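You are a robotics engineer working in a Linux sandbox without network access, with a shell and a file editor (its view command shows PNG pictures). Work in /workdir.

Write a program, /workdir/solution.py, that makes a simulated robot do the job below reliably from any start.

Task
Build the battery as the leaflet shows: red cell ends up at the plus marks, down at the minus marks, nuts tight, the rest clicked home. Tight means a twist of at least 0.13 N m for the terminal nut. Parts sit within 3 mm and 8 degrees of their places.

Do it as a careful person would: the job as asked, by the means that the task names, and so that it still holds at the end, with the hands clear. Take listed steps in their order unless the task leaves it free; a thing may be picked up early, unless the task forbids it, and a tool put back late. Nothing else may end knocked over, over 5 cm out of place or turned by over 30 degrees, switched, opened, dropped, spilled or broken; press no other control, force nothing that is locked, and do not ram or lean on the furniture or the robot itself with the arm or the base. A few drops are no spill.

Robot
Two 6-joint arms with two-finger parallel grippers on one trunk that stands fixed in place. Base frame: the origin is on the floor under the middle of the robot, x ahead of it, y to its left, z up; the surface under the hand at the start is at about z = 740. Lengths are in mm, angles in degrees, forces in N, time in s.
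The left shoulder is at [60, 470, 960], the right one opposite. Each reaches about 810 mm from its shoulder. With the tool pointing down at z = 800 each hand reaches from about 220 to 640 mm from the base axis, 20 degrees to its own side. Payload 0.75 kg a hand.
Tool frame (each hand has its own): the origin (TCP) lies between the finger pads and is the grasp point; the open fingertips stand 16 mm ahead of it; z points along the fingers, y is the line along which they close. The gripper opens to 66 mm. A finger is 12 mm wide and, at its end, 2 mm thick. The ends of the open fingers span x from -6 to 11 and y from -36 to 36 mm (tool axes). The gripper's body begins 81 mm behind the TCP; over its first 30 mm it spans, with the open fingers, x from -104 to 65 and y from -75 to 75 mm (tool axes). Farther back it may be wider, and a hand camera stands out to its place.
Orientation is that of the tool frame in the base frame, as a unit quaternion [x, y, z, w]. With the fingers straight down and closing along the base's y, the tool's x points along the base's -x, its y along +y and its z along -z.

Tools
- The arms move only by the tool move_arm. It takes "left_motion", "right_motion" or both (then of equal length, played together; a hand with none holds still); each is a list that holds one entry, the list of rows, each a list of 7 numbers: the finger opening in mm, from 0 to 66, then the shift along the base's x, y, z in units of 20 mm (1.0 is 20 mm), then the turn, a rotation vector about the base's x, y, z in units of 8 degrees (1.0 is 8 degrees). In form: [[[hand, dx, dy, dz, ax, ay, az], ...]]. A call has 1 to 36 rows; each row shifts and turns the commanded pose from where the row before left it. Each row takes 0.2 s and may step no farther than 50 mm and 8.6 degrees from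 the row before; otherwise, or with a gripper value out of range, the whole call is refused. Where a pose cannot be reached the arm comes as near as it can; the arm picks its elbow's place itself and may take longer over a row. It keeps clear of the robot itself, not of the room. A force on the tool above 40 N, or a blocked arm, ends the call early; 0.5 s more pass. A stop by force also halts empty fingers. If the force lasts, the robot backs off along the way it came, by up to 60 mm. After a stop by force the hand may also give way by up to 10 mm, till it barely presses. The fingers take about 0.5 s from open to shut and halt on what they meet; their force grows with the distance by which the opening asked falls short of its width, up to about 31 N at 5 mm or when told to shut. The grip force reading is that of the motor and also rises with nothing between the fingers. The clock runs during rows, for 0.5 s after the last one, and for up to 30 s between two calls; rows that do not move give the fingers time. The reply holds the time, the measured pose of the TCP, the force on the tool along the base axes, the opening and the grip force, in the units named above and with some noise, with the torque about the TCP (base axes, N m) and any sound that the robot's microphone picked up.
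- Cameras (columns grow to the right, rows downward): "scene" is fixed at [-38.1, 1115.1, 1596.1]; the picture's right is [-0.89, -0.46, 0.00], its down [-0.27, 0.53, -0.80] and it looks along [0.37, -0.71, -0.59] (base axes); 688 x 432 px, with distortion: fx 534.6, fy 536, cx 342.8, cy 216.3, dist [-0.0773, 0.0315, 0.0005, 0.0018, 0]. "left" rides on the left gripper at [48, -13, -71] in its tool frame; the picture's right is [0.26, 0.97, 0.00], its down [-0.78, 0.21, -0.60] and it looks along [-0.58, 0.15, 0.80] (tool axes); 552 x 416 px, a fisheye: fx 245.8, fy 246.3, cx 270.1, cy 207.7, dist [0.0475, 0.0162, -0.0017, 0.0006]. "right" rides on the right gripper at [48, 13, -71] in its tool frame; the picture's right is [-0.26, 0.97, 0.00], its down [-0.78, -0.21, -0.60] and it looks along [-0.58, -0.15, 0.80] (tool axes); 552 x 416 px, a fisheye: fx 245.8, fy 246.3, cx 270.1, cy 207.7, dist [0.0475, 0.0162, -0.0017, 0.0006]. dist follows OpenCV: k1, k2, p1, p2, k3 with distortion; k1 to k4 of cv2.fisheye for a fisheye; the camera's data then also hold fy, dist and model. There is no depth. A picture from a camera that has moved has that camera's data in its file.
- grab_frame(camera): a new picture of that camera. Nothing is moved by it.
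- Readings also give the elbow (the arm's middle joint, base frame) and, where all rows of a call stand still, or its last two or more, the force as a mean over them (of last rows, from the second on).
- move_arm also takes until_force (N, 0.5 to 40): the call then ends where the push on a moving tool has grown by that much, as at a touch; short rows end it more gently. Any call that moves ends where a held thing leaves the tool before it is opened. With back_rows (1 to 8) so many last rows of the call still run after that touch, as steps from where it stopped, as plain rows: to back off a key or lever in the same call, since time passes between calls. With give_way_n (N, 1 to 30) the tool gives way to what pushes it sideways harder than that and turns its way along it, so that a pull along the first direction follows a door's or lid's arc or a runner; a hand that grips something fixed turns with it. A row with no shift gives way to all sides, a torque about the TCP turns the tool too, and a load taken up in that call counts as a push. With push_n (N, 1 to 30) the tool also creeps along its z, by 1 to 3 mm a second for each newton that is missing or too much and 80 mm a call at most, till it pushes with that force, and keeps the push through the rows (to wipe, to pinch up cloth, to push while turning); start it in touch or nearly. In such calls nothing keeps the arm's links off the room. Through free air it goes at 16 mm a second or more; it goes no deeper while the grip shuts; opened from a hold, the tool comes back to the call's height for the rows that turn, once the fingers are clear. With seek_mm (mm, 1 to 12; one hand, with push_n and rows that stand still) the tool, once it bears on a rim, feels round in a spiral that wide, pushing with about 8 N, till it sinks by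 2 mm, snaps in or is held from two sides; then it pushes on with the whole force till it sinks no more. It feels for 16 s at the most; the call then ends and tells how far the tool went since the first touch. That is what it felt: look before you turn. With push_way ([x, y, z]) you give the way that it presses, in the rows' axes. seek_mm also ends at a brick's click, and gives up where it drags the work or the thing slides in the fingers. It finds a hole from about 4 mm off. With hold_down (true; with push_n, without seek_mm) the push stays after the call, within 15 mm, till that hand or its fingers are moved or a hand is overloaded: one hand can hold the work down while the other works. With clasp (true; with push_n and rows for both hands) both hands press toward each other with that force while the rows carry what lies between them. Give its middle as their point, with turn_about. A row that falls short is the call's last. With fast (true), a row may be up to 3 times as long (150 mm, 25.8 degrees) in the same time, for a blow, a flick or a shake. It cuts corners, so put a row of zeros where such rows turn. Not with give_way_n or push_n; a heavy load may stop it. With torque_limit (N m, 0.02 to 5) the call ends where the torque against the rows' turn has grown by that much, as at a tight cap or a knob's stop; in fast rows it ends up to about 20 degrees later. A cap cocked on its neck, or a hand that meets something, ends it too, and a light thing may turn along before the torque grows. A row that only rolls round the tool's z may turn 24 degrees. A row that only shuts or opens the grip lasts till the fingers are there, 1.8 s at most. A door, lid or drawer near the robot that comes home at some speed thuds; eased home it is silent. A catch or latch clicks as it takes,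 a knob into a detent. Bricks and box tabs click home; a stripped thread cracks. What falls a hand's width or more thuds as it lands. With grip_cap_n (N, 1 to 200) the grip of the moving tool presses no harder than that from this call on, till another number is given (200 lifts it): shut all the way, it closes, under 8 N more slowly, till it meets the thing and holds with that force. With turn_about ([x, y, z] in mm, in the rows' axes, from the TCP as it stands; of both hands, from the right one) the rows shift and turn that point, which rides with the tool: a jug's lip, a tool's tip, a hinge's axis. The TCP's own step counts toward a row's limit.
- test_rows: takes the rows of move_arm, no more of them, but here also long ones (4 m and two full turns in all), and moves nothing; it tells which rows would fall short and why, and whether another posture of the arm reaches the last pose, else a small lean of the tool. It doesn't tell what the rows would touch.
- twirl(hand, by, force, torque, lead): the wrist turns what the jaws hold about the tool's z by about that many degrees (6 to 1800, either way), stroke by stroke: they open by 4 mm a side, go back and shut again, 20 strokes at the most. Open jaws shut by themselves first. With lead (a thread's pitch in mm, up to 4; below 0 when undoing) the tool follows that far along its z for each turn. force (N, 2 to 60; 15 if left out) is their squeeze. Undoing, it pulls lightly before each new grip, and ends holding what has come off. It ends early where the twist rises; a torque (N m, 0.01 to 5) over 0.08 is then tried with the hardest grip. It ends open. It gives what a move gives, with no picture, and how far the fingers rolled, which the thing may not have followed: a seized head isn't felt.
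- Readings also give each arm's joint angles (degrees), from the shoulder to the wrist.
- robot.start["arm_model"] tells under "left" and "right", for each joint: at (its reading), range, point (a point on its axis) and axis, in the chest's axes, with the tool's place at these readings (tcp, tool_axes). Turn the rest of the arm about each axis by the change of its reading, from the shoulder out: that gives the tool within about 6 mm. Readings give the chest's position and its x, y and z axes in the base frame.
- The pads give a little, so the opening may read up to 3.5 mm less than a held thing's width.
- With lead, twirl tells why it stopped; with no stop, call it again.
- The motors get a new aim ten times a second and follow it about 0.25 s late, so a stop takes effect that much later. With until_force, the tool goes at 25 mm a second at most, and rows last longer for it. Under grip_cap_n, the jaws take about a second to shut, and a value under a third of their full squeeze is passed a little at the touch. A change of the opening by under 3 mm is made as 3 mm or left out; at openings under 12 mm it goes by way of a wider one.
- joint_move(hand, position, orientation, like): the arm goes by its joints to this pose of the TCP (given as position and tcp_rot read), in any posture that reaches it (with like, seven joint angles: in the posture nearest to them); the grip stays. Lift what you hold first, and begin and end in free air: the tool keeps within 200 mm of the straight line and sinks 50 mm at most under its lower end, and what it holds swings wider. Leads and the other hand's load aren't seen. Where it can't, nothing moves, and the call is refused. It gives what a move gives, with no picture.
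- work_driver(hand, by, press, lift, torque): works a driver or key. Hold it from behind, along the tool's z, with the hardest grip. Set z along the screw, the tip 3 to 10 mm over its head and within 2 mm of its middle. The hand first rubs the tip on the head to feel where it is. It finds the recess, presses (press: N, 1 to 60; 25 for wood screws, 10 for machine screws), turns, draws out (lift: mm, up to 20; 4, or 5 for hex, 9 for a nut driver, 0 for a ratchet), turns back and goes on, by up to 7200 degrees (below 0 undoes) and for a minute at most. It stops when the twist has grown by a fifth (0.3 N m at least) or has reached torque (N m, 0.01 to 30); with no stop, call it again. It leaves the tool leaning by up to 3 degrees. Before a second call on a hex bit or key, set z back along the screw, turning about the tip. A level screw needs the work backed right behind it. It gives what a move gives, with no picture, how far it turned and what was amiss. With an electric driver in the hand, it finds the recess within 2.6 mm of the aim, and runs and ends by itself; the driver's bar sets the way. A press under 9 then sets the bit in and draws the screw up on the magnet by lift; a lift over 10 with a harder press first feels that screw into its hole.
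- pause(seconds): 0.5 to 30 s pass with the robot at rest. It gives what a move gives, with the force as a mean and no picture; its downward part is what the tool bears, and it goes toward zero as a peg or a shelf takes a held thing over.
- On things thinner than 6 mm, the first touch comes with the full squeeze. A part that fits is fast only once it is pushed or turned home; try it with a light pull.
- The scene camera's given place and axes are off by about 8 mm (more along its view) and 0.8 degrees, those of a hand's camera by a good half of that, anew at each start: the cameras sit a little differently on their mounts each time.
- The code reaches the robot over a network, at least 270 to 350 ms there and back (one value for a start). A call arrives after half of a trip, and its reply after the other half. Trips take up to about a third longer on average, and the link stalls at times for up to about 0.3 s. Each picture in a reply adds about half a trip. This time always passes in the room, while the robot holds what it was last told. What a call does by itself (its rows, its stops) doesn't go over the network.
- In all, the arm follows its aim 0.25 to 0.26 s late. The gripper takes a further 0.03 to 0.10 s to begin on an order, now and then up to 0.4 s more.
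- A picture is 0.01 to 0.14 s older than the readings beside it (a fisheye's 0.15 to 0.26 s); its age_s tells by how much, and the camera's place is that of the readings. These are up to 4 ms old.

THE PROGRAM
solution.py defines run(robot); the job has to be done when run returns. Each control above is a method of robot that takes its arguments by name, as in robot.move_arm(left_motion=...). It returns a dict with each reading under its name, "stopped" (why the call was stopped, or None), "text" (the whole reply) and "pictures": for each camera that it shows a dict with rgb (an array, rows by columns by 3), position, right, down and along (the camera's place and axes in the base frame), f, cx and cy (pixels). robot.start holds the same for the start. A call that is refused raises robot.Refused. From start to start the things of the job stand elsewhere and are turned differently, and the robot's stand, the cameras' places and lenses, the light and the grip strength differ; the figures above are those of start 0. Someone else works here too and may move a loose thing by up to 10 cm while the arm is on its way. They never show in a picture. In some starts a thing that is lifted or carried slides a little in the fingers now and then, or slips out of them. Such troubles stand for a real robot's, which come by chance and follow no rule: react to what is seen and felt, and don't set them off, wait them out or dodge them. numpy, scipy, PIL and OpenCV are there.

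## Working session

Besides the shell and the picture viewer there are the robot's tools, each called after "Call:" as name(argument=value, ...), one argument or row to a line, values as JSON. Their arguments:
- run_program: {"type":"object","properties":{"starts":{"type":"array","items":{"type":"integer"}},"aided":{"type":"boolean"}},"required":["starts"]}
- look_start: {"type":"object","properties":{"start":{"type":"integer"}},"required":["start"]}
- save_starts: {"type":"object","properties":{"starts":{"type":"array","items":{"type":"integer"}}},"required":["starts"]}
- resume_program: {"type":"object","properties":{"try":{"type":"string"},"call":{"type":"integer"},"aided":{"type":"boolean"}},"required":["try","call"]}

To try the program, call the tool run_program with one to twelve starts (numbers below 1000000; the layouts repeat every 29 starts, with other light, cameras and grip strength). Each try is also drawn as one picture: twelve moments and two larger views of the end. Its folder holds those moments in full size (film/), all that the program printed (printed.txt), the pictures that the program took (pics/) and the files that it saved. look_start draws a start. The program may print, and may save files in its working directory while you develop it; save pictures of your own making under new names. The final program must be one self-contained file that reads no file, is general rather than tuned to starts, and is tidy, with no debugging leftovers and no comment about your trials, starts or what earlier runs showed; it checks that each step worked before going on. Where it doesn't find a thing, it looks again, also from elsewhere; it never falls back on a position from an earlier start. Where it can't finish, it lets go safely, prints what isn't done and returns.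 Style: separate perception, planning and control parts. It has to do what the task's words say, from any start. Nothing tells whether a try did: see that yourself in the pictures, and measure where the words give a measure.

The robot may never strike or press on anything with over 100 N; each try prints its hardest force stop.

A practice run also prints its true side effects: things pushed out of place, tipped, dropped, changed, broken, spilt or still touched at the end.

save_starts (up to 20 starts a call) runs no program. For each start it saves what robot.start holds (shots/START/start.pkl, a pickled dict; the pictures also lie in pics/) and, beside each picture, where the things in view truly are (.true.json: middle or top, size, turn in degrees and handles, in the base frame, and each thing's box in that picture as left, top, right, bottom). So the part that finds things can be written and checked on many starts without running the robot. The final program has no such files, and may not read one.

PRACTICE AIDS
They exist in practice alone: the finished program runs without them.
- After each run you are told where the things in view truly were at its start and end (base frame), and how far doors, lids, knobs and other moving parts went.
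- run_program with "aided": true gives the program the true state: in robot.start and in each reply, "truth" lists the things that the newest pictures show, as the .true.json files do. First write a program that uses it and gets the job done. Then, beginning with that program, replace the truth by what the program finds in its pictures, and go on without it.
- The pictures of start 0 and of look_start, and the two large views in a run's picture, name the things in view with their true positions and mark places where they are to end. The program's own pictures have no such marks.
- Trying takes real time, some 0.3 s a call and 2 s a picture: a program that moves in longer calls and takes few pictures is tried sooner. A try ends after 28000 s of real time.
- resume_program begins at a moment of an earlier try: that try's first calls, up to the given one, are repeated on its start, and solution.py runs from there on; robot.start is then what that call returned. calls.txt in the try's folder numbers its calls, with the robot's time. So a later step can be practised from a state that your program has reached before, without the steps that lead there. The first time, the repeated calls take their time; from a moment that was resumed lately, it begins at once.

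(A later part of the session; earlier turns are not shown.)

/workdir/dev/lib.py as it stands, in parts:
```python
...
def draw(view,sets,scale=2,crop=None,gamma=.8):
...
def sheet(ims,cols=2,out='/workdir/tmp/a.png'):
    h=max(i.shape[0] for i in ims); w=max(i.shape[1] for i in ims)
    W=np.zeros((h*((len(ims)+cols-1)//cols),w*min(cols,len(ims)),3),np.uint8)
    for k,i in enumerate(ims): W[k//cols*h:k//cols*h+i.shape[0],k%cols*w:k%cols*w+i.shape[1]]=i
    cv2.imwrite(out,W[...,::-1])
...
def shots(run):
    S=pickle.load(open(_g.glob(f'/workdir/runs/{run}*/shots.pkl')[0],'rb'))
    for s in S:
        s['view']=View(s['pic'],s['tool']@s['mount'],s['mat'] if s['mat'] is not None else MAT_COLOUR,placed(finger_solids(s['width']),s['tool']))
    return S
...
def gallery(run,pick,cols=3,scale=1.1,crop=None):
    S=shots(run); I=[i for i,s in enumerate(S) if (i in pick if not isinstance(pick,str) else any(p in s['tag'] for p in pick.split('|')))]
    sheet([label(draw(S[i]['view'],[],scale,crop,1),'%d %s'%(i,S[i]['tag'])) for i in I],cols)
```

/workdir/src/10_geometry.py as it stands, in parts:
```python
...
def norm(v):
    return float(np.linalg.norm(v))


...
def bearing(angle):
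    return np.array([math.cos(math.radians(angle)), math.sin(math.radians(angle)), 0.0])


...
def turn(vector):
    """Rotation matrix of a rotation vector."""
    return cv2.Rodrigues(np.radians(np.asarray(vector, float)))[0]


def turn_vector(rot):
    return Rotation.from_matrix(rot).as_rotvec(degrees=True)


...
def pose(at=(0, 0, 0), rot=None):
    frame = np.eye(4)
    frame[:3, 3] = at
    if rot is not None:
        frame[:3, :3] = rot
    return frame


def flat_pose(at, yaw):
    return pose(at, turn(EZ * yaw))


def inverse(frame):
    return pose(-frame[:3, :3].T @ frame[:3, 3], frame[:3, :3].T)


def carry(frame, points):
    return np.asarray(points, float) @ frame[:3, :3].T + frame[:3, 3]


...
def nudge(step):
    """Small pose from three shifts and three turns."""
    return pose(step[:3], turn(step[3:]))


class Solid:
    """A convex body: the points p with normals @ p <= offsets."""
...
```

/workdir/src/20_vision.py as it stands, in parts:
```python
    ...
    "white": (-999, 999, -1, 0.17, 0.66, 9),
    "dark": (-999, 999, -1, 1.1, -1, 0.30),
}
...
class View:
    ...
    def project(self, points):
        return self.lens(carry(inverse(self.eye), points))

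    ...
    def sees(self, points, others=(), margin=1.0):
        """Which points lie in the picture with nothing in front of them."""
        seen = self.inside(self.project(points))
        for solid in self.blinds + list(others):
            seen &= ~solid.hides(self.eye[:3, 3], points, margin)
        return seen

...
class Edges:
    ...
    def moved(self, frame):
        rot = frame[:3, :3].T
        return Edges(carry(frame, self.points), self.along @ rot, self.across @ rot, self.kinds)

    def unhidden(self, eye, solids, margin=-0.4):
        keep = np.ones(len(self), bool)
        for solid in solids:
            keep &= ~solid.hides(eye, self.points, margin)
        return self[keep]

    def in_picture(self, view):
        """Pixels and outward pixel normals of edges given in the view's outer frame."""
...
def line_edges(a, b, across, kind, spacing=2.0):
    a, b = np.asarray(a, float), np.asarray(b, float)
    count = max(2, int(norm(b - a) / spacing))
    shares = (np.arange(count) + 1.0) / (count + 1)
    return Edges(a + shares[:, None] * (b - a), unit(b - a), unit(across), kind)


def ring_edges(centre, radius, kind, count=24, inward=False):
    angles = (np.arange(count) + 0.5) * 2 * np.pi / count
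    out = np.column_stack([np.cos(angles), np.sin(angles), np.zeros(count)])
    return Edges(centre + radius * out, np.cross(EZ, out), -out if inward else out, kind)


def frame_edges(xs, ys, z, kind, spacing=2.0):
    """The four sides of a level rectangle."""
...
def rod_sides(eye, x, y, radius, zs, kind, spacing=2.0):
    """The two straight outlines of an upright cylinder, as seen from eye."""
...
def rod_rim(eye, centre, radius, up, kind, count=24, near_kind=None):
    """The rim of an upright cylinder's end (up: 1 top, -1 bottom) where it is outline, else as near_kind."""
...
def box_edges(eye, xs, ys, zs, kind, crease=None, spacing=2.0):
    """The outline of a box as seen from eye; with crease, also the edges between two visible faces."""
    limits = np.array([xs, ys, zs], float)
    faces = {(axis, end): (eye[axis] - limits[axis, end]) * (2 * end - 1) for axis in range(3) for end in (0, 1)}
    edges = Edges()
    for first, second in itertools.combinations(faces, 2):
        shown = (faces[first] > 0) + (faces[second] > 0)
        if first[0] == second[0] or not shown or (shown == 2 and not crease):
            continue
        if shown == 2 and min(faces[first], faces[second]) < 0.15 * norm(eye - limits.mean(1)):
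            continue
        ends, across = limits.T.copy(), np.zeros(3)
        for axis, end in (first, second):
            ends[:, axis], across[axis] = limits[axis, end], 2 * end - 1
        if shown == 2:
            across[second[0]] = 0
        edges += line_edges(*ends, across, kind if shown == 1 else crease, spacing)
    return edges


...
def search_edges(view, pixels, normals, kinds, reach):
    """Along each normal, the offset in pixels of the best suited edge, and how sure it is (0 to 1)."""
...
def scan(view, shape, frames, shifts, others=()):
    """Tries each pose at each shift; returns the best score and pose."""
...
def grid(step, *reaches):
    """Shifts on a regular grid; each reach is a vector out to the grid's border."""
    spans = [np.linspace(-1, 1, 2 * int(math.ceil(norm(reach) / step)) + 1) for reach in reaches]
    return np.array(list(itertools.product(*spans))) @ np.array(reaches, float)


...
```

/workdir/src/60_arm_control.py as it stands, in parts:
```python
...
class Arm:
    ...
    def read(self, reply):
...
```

View /workdir/tmp/a.png

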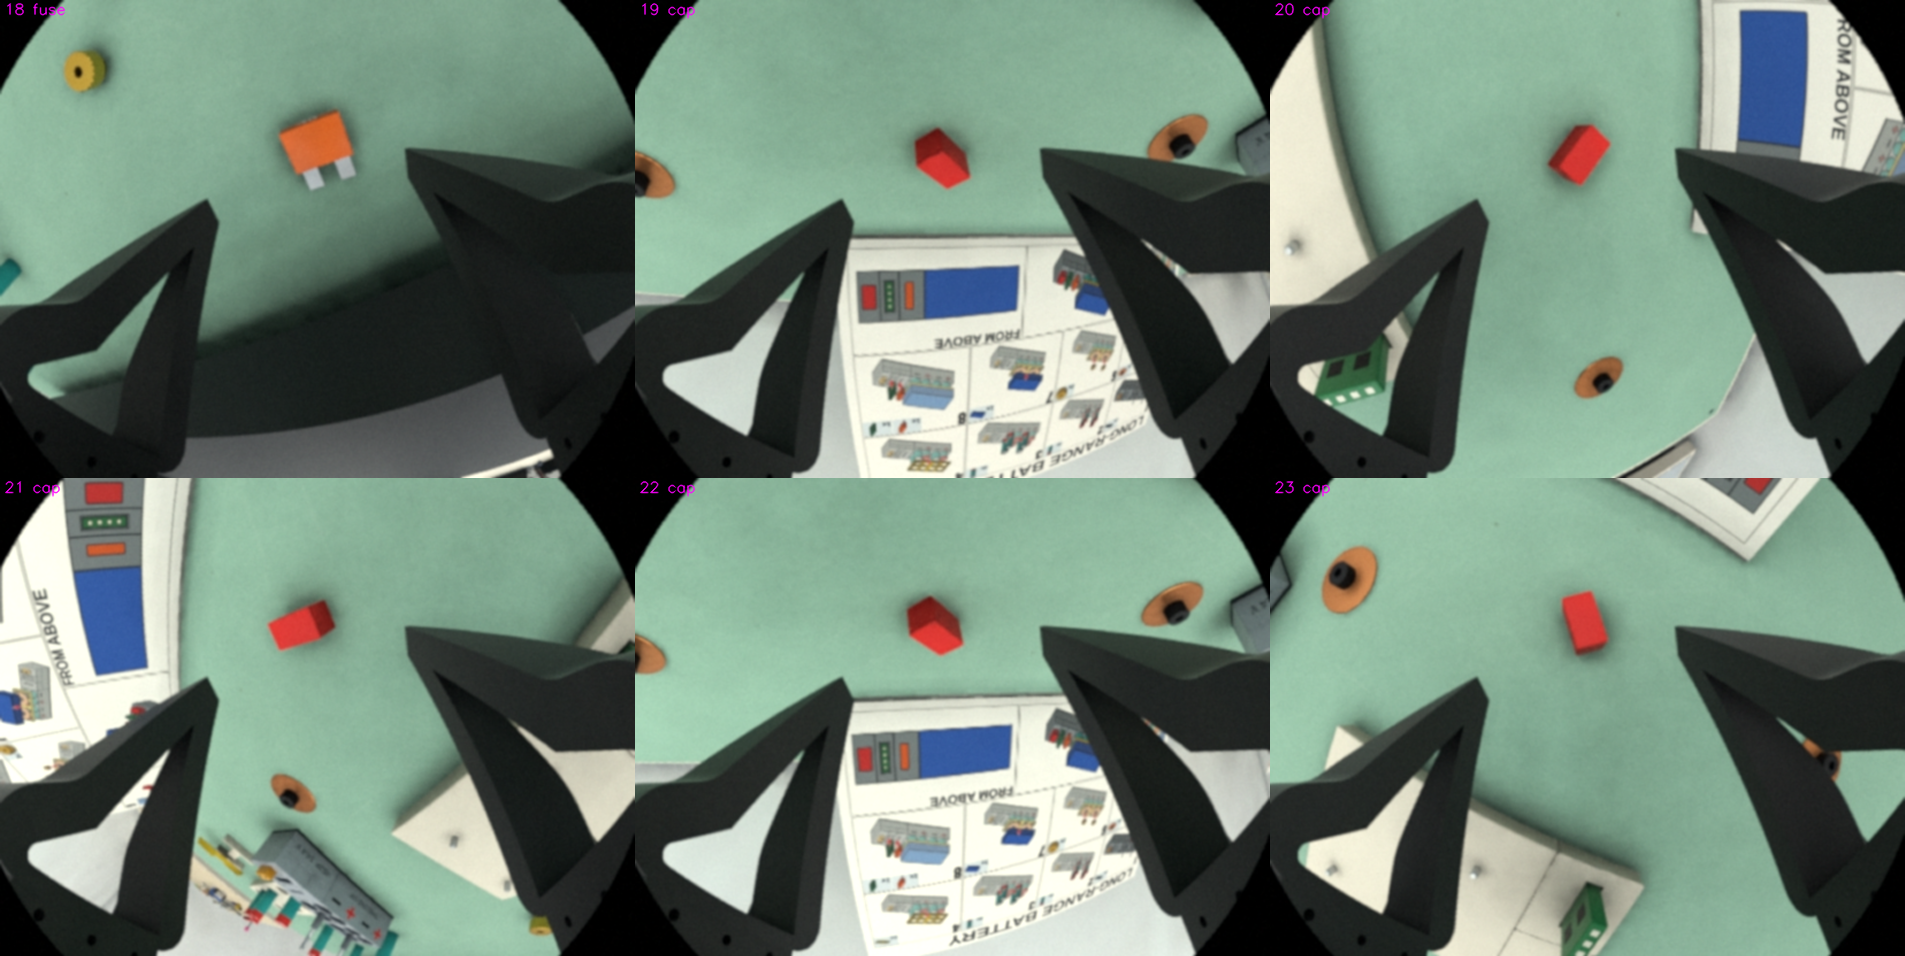

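```bash
cd /workdir/dev; python -c "
from lib import *
gallery('016',[24,25,26,27,28,29,30,31,32,33,34,35,36,37,38],5,2.2,(190,50,360,220))
"
```

```text
(no output)
```

View /workdir/tmp/a.png

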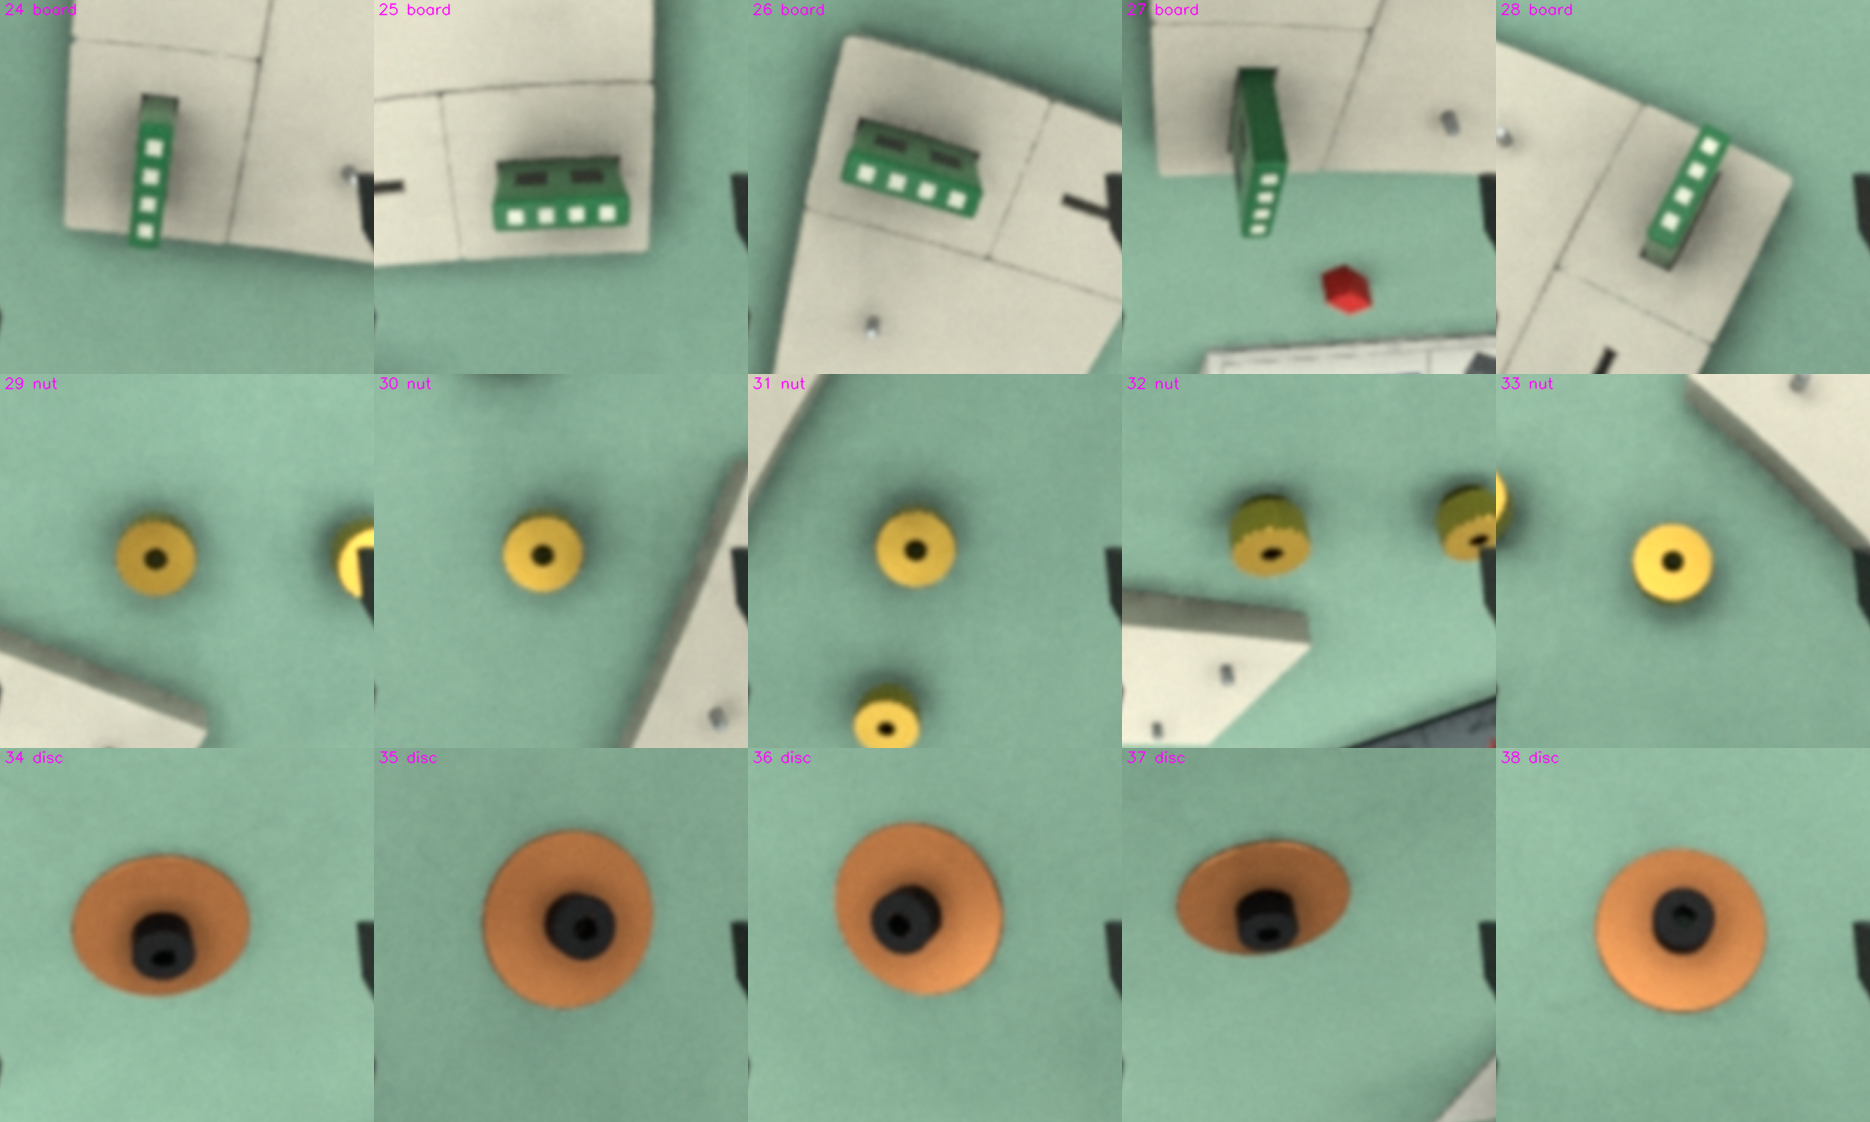

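```bash
cd /workdir/dev; python -c "
from lib import *
gallery('016',[39,40,41,42,43,44,45,46,47,48],5,1.4,(130,10,400,280))
"
```

```text
(no output)
```

View /workdir/tmp/a.png

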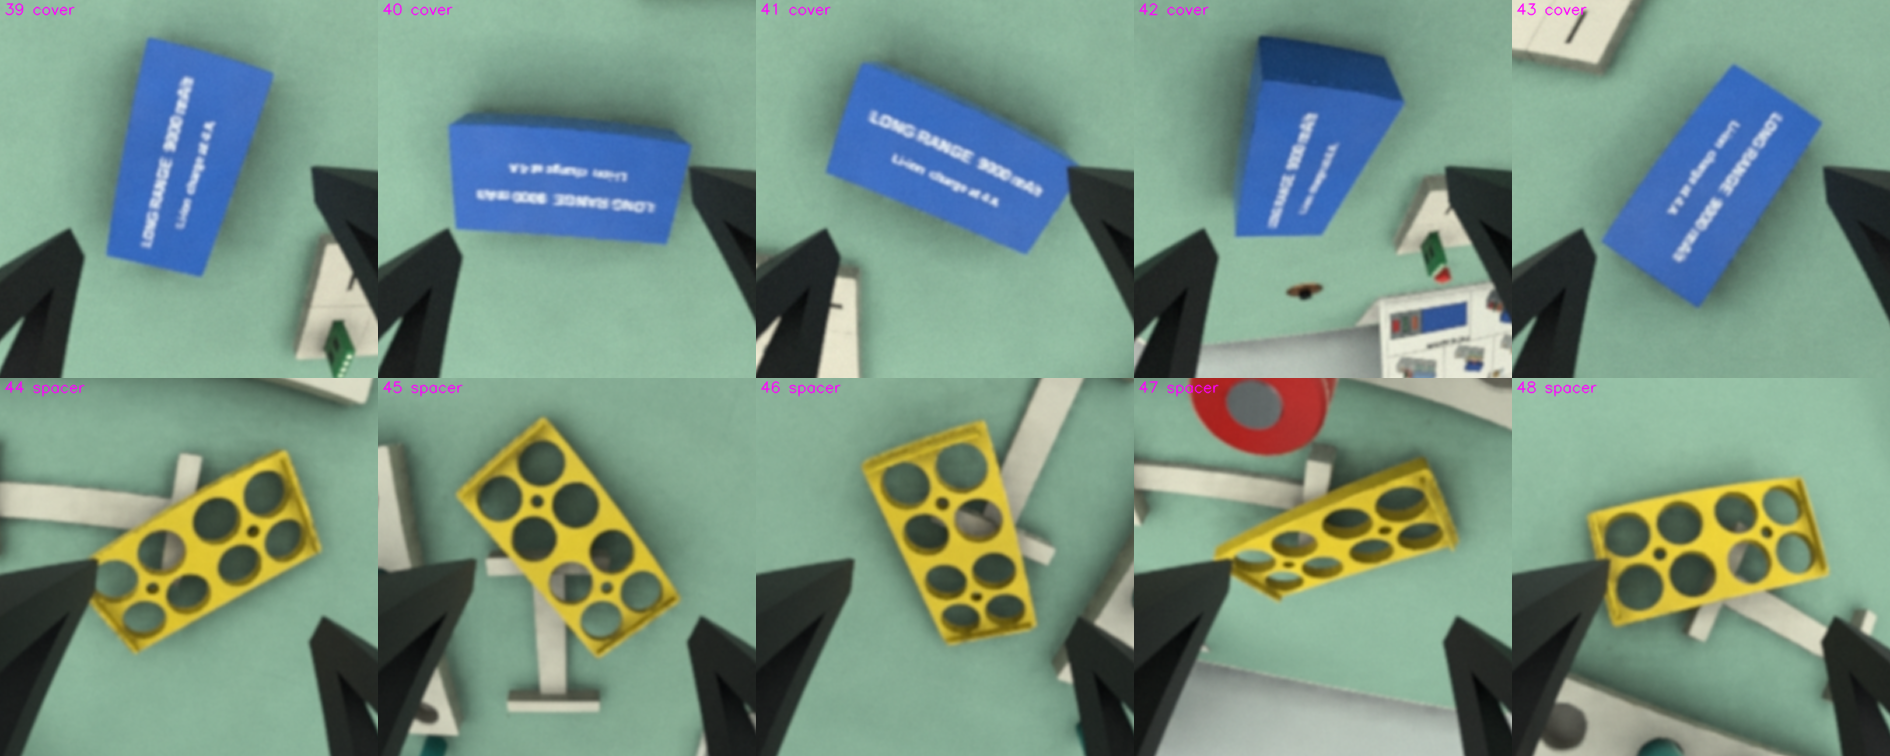

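```bash
cd /workdir/dev; cat > measure.py <<'E'
from lib import *
def measure(views,make,P,start,spread=(10,10,.3,.1,.1,10),prior=None,cam=(1.,1,1,.5,.5,.5),reaches=(8,5,3,2,2),others=None,crop=60,scale=3,cols=5):
    """make(P)->shape(eye). P dict. prior: dict name->sigma"""
    names=list(P); x0=np.array([P[n] for n in names],float); n=len(names)
    sig=np.r_[[(prior or {}).get(k,5.) for k in names],spread,np.tile(cam,len(views))]
    x=np.zeros(len(sig))
    def frame(x,i): return start@nudge(x[n:n+6])@nudge(x[n+6+6*i:n+12+6*i])
    def shape(x): return make(dict(zip(names,x0+x[:n])))
    for reach in reaches:
        marks=[]
        for i,v in enumerate(views):
            F=frame(x,i); eye=carry(inverse(F),v.eye[:3,3]); e=shape(x)(eye); keep=v.sees(carry(F,e.points)); e=e[keep]
            px,nr=e.moved(F).in_picture(v); off,sure=search_edges(v,px,nr,e.kinds,reach)
            # parameter slopes by nearest point
            D=[]
            for k in range(n):
                y=x.copy(); y[k]+=.02; e2=shape(y)(eye)
                j=np.linalg.norm(e.points[:,None]-e2.points[None],axis=-1).argmin(1); d=(e2.points[j]-e.points)/.02
                d-=e.along*(d*e.along).sum(1)[:,None]; d[np.linalg.norm(d,axis=1)>5]=0; D.append(d)
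            marks.append((e,px+off[:,None]*nr,nr,sure*(sure>.2),np.array(D),x[:n].copy()))
        def miss(x): return np.concatenate([((v.project(carry(frame(x,i),m[0].points+np.tensordot(x[:n]-m[5],m[4],1)))-m[1])*m[2]).sum(1) for i,(v,m) in enumerate(zip(views,marks))])
        sure=np.concatenate([m[3] for m in marks]); r=miss(x); J=np.column_stack([(miss(x+.02*a)-r)/.02 for a in np.eye(len(x))])
        for sc in (.6,.4,.3,.25):
            w=sure/(1+(r/(sc*reach))**2)**2/.5**2; N=J.T@(w[:,None]*J)+np.diag(sig**-2.)
            x=x-np.linalg.solve(N,J.T@(w*r)+x/sig**2); r=miss(x)
    sd=np.sqrt(np.diag(np.linalg.inv(N)))
    print({k:'%.2f±%.2f'%(a,s) for k,a,s in zip(names,x0+x[:n],sd)},'inl %.2f'%((sure>0)&(abs(r)<1.2)).mean())
    F=start@nudge(x[n:n+6]); print(' pose',F[:3,3],turn_vector(F[:3,:3]),'cam',np.abs(x[n+6:].reshape(-1,6)).max(0))
    ims=[]
    for i,v in enumerate(views):
        e=marks[i][0]; px=v.project(carry(frame(x,i),e.points)); c=px.mean(0); ok=marks[i][3]>0
        ims.append(draw(v,[(px[ok],(255,0,255)),(px[~ok],(0,0,255))],scale,(c[0]-crop,c[1]-crop,c[0]+crop,c[1]+crop)))
    return F,ims
def search(v,shape,at,yaws,reach=12,step=2):
    return scan(v,shape,[flat_pose(at,a) for a in yaws],grid(step,reach*EX,reach*EY))
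E
cat > /workdir/tmp/m1.py <<'E'
import sys; sys.path.insert(0,'/workdir/dev')
from measure import *
S=shots('016'); V=lambda a,b:[s['view'] for s in S[a:b+1]]
IM=[]
def cap(P): return lambda eye: box_edges(eye,(-P['a']/2,P['a']/2),(-P['b']/2,P['b']/2),(0,P['h']),'red',spacing=1.2)
P=dict(a=14,b=24,h=14); vs=V(19,23)
sc,F=search(vs[1],cap(P),[636,-104,740],range(0,180,10),30); print(sc,F[:3,3])
F,ims=measure(vs,cap,P,F,crop=40,scale=4.5); IM+=ims
def nut(P):
    def f(eye):
        e=rod_sides(eye,0,0,P['r'],(0,P['h']),'yellow',1.2)+rod_rim(eye,[0,0,P['h']],P['r'],1,'yellow',24,'bright')+rod_rim(eye,[0,0,0],P['r'],-1,'yellow')
        return e+ring_edges(np.array([0,0,P['h']]),P['b'],'hole',10)
    return f
P=dict(r=9.5,h=14,b=2.6); vs=V(29,33); sc,F=search(vs[1],nut(P),[393,-74,740],[0]); F,ims=measure(vs,nut,P,F,crop=40,scale=4.5); IM+=ims
def disc(P):
    def f(eye):
        e=rod_rim(eye,[0,0,P['t']],P['R'],1,'orange',36)+rod_rim(eye,[0,0,0],P['R'],-1,'orange',36)
        e=e.unhidden(eye,[Solid.rod(0,0,P['r']+1,(0,P['h']+1))])
        return e+rod_sides(eye,0,0,P['r'],(P['t'],P['h']),'dark',1.2)+rod_rim(eye,[0,0,P['h']],P['r'],1,'dark',24)+rod_rim(eye,[0,0,P['t']],P['r'],-1,'dark',24)+ring_edges(np.array([0,0,P['h']]),P['b'],'hole',10)
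    return f
P=dict(R=22.5,t=1.5,r=7.5,h=11,b=2.8); vs=V(34,38); sc,F=search(vs[1],disc(P),[686,-263,740],[0]); F,ims=measure(vs,disc,P,F,crop=50,scale=3.6); IM+=ims
sheet(IM,5)
E
python /workdir/tmp/m1.py
```

```text
0.49541589617729187 [652. -88. 740.]
{'a': '14.13±0.08', 'b': '24.56±0.14', 'h': '15.83±0.14'} inl 0.73
 pose [652.56 -88.75 739.92] [  0.06   0.01 143.86] cam [1.02 0.77 1.83 0.27 0.62 0.15]
{'r': '9.83±0.05', 'h': '9.25±0.24', 'b': '2.62±0.05'} inl 0.92
 pose [394.86 -73.64 740.18] [0.   0.   0.24] cam [1.49 1.86 1.06 0.03 0.06 0.  ]
{'R': '22.44±0.12', 't': '2.56±0.26', 'r': '7.61±0.04', 'h': '11.33±0.20', 'b': '2.69±0.07'} inl 0.98
 pose [ 687.04 -260.03  739.91] [ 0.01  0.07 -0.15] cam [0.29 1.21 1.16 0.27 0.69 0.  ]
```

View /workdir/tmp/a.png

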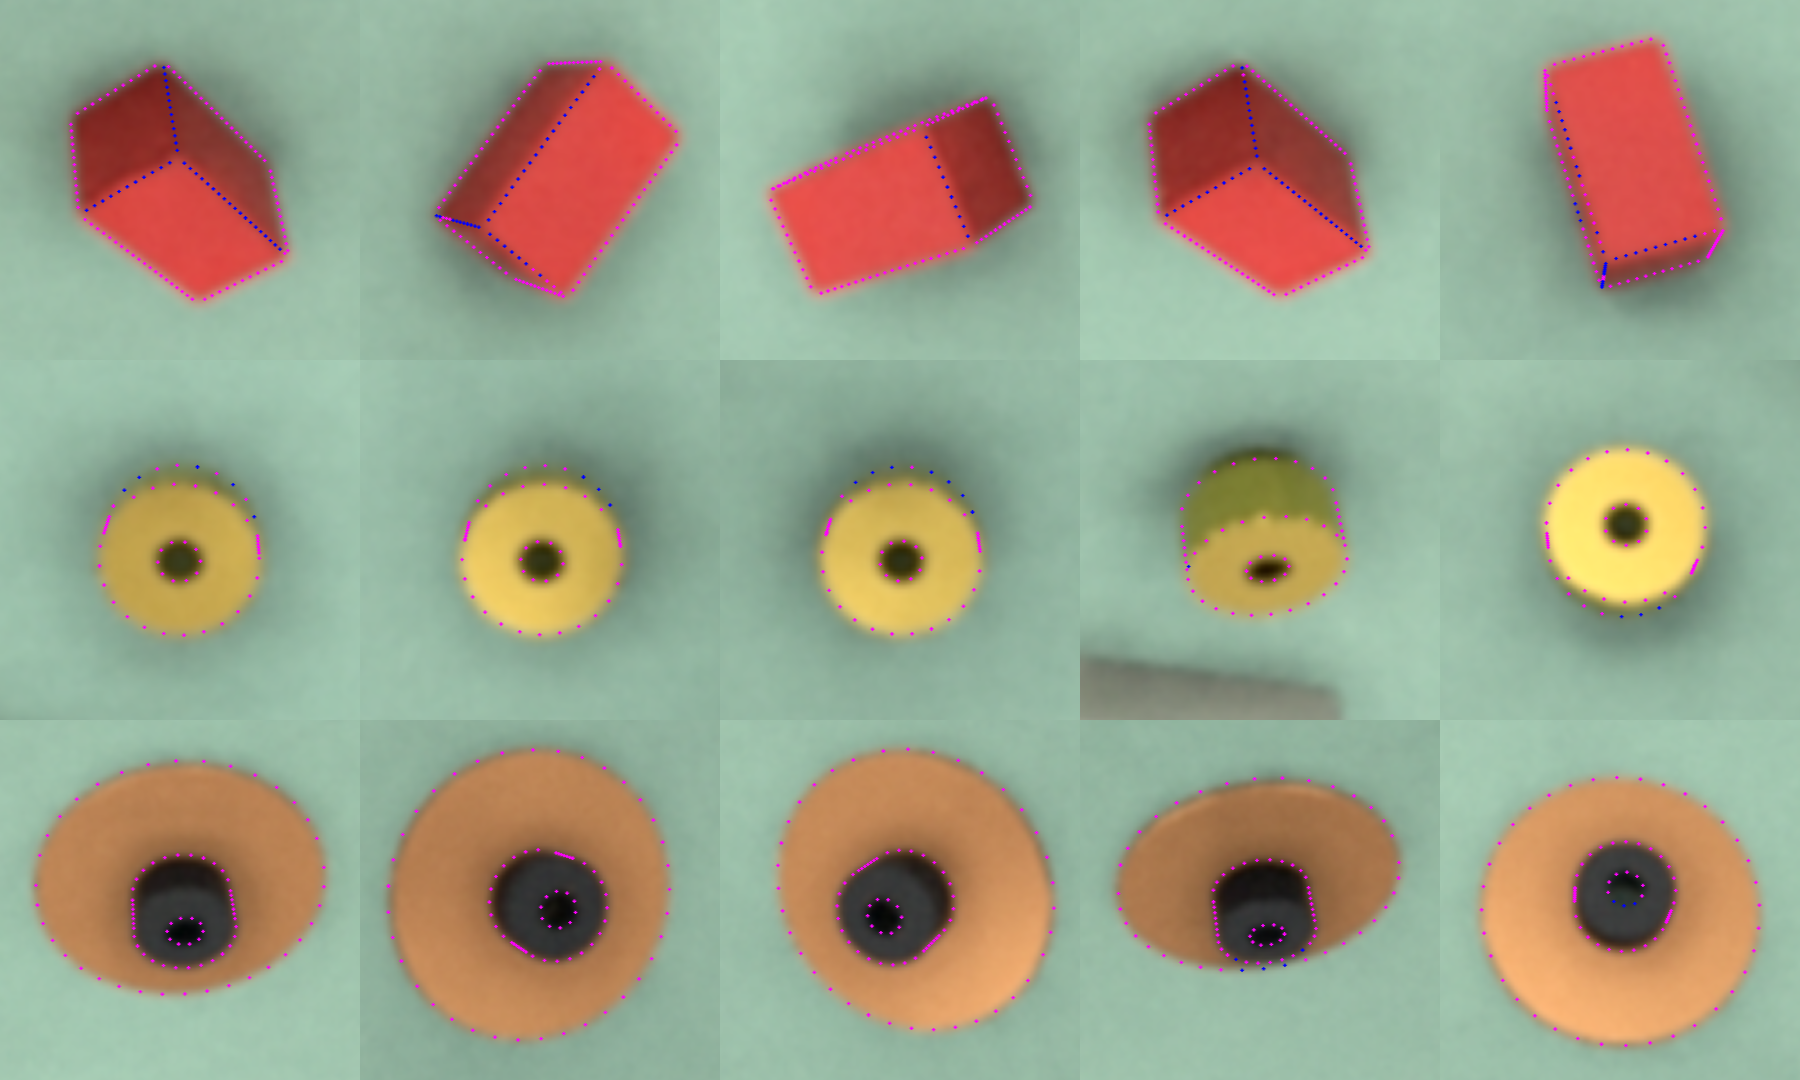

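```bash
cd /workdir; sed -i 's/shown = (faces\[first\] > 0) + (faces\[second\] > 0)/shown = int(faces[first] > 0) + int(faces[second] > 0)/' src/20_vision.py
cat > /workdir/tmp/m2.py <<'E'
import sys; sys.path.insert(0,'/workdir/dev')
from measure import *
S=shots('016'); V=lambda a,b:[s['view'] for s in S[a:b+1]]
IM=[]
def nut(P):
    def f(eye):
        e=rod_sides(eye,0,0,P['r'],(P['z'],P['h']),'yellow',1.2)+rod_rim(eye,[0,0,P['h']],P['r'],1,'yellow',24,'bright')+rod_rim(eye,[0,0,P['z']],P['r'],-1,'yellow')
        return e+ring_edges(np.array([0,0,P['h']]),P['b'],'hole',10)
    return f
P=dict(r=9.5,h=14,b=2.6,z=4); vs=V(29,33); sc,F=search(vs[1],nut(P),[393,-74,740],[0]); F,ims=measure(vs,nut,P,F,crop=40,scale=4.5)
def board(P):
    def f(eye):
        e=box_edges(eye,(-P['a']/2,P['a']/2),(-P['b']/2,P['b']/2),(P['z'],P['h']),'green',spacing=1.5)
        for y in (-1.5,-.5,.5,1.5): e+=frame_edges((-P['l'],P['l']),(y*P['p']-P['l'],y*P['p']+P['l']),P['h']+.3,'white',1.)
        return e
    return f
P=dict(a=7,b=32,h=42,z=14,l=2,p=7.5); vs=V(24,28); sc,F=search(vs[1],board(P),[535,-176,741],range(-90,-70,4)); F,ims=measure(vs,board,P,F,spread=(10,10,.3,2,2,10),crop=50,scale=3.6); IM+=ims
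def cover(P): return lambda eye: box_edges(eye,(-P['a']/2,P['a']/2),(-P['b']/2,P['b']/2),(0,P['h']),'blue',spacing=3)
P=dict(a=112,b=55,h=30); vs=V(39,43); sc,F=search(vs[1],cover(P),[427,-308,740],range(164,184,4)); F,ims=measure(vs,cover,P,F,crop=120,scale=1.5); IM+=ims
def fuse(P):
    def f(eye):
        e=box_edges(eye,(0,P['l']),(-P['w']/2,P['w']/2),(0,P['t']),'orange',spacing=1.5)
        for s in (-1,1):
            e+=line_edges([-P['bl'],s*P['y0'],P['t']/2],[-P['bl'],s*P['y1'],P['t']/2],-EX,'any',1)
            for y,o in ((P['y0'],-1),(P['y1'],1)): e+=line_edges([-P['bl'],s*y,P['t']/2],[-2,s*y,P['t']/2],s*o*EY,'any',1)
        return e
    return f
P=dict(l=21,w=29,t=8,bl=10,y0=4.5,y1=12); vs=V(16,18); sc,F=search(vs[1],fuse(P),[259,-98,740],range(0,360,8),25); F,ims=measure(vs,fuse,P,F,crop=50,scale=3.6); IM+=ims
sheet(IM,5)
E
python /workdir/tmp/m2.py
```

```text
{'r': '9.65±0.09', 'h': '12.06±1.14', 'b': '2.57±0.05', 'z': '3.22±1.21'} inl 0.92
 pose [394.34 -74.06 739.99] [ 0.    0.   -0.07] cam [1.06 1.66 0.71 0.07 0.05 0.  ]
{'a': '7.58±0.11', 'b': '31.41±0.31', 'h': '41.46±1.06', 'z': '10.53±1.31', 'l': '1.84±0.03', 'p': '7.04±0.07'} inl 0.67
 pose [ 535.46 -173.43  740.99] [  0.04   1.17 -79.8 ] cam [1.71 1.   1.13 0.16 0.87 0.2 ]
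{'a': '111.23±0.38', 'b': '54.48±0.19', 'h': '30.73±0.29'} inl 0.97
 pose [ 427.97 -306.83  739.87] [  0.12  -0.01 174.37] cam [1.34 2.06 2.03 0.34 0.68 0.12]
{'l': '21.30±0.22', 'w': '28.63±0.22', 't': '7.02±0.62', 'bl': '5.64±0.14', 'y0': '5.60±0.28', 'y1': '13.49±0.20'} inl 0.84
 pose [ 271.68 -102.87  740.01] [ -0.    -0.01 168.97] cam [0.52 0.45 1.43 0.12 0.13 0.17]
```

View /workdir/tmp/a.png

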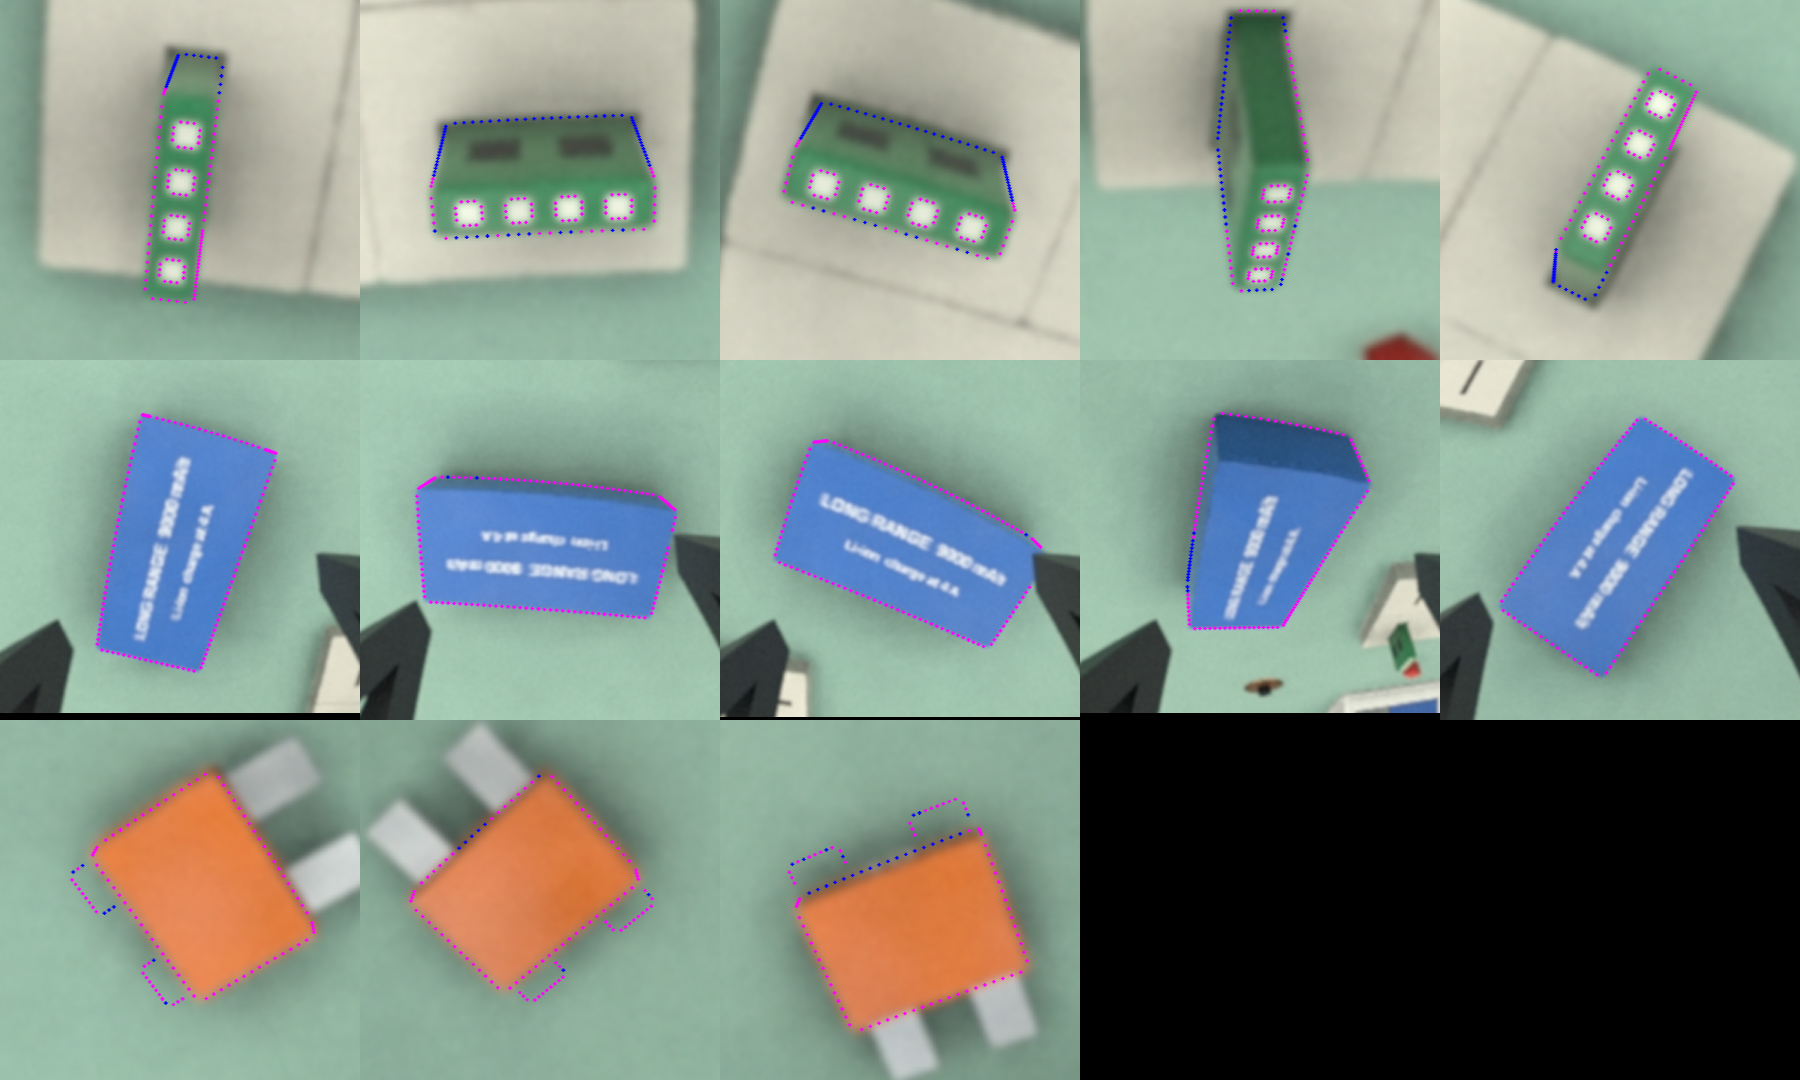

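```bash
cd /workdir; python - <<'E'
import re
p='src/20_vision.py'; s=open(p).read()
s=s.replace('''    "dark": (-999''','''    "steel": (-999, 999, -1, 0.11, 0.42, 9),
    "dark": (-999''')
open(p,'w').write(s)
E
cat > /workdir/tmp/m3.py <<'E'
import sys; sys.path.insert(0,'/workdir/dev')
from measure import *
S=shots('016'); V=lambda a,b:[s['view'] for s in S[a:b+1]]
IM=[]
def fuse(P):
    def f(eye):
        e=box_edges(eye,(0,P['l']),(-P['w']/2,P['w']/2),(0,P['t']),'orange',spacing=1.5)
        for s in (-1,1):
            e+=line_edges([-P['bl'],s*P['y0'],P['t']/2+.5],[-P['bl'],s*P['y1'],P['t']/2+.5],-EX,'steel',1)
            for y,o in ((P['y0'],-1),(P['y1'],1)): e+=line_edges([-P['bl'],s*y,P['t']/2+.5],[-2,s*y,P['t']/2+.5],s*o*EY,'steel',1)
        return e
    return f
P=dict(l=21,w=29,t=8,bl=12,y0=4.5,y1=12); vs=V(16,18); sc,F=search(vs[1],fuse(P),[259,-98,740],range(0,360,8),25); F,ims=measure(vs,fuse,P,F,crop=60,scale=3); IM+=ims+[ims[0]*0]*2
def bore(eye,x,y,r,z0,z1,kind,count):
    top=ring_edges(np.array([x,y,z1]),r,kind,count,True); bot=ring_edges(np.array([x,y,z0]),r,kind,count,True)
    def through(e,z):
        p=e.points+(eye-e.points)*((z-e.points[:,2:])/(eye[2]-e.points[:,2:])); return np.hypot(p[:,0]-x,p[:,1]-y)<r-.3
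    return top[through(top,z0)]+bot[through(bot,z1)]
def spacer(P):
    def f(eye):
        a,b,t,h,l=P['a']/2,P['b']/2,P['t'],P['h'],P['l']
        e=box_edges(eye,(-a,a),(-b,b),(0,t),'yellow',spacing=2.5)
        lips=[Solid.box((s*(a-P['g']),s*(a-P['g']-l)),(-P['lw'],P['lw']),(t,h)) for s in (-1,1)]
        for x in (-P['x1'],-P['x0'],P['x0'],P['x1']):
            for y in (-P['y'],P['y']): e+=bore(eye,x,y,P['r'],0,t,'yellow',20)
        for s in (-1,1): e+=ring_edges(np.array([s*P['sx'],0,t]),P['sr'],'hole',8)
        return e.unhidden(eye,lips)
    return f
P=dict(a=112,b=55,t=6,h=13,l=2,g=2,lw=25,x0=14.35,x1=40.1,y=12.85,r=10.9,sx=27.2,sr=2.8); vs=V(44,48)
Fs=[flat_pose([603,419,752],129)@pose(rot=turn(bearing(a)*11)) for a in range(0,360,30)]
sc,F=scan(vs[2],spacer(P),Fs,grid(2,8*EX,8*EY,4*EZ)); print(sc)
F,ims=measure(vs,spacer,P,F,spread=(10,10,10,5,5,5),crop=100,scale=1.8); IM+=ims
sheet(IM,5)
sheet([draw(v,[],4,(c[0]-90,c[1]-70,c[0]+90,c[1]+70),1) for v in vs for c in [v.project(carry(F,[0,0,6]))]],3,'/workdir/tmp/b.png')
E
python /workdir/tmp/m3.py
```

```text
{'l': '20.79±0.19', 'w': '28.05±0.20', 't': '9.69±0.51', 'bl': '12.34±0.10', 'y0': '4.38±0.05', 'y1': '12.22±0.07'} inl 0.90
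 pose [250.74 -99.04 739.95] [ -0.02  -0.01 -11.23] cam [0.87 0.45 0.71 0.32 0.2  0.28]
0.6975410617887974
{'a': '111.23±0.70', 'b': '54.63±0.35', 't': '6.86±0.11', 'h': '13.00±5.00', 'l': '2.00±5.00', 'g': '2.00±5.00', 'lw': '25.00±5.00', 'x0': '14.16±0.10', 'x1': '39.62±0.25', 'y': '12.71±0.09', 'r': '11.05±0.08', 'sx': '26.86±0.18', 'sr': '2.78±0.05'} inl 0.90
 pose [603.86 420.17 750.47] [ -5.48  12.15 127.71] cam [1.67 0.99 2.08 0.36 0.43 0.21]
```

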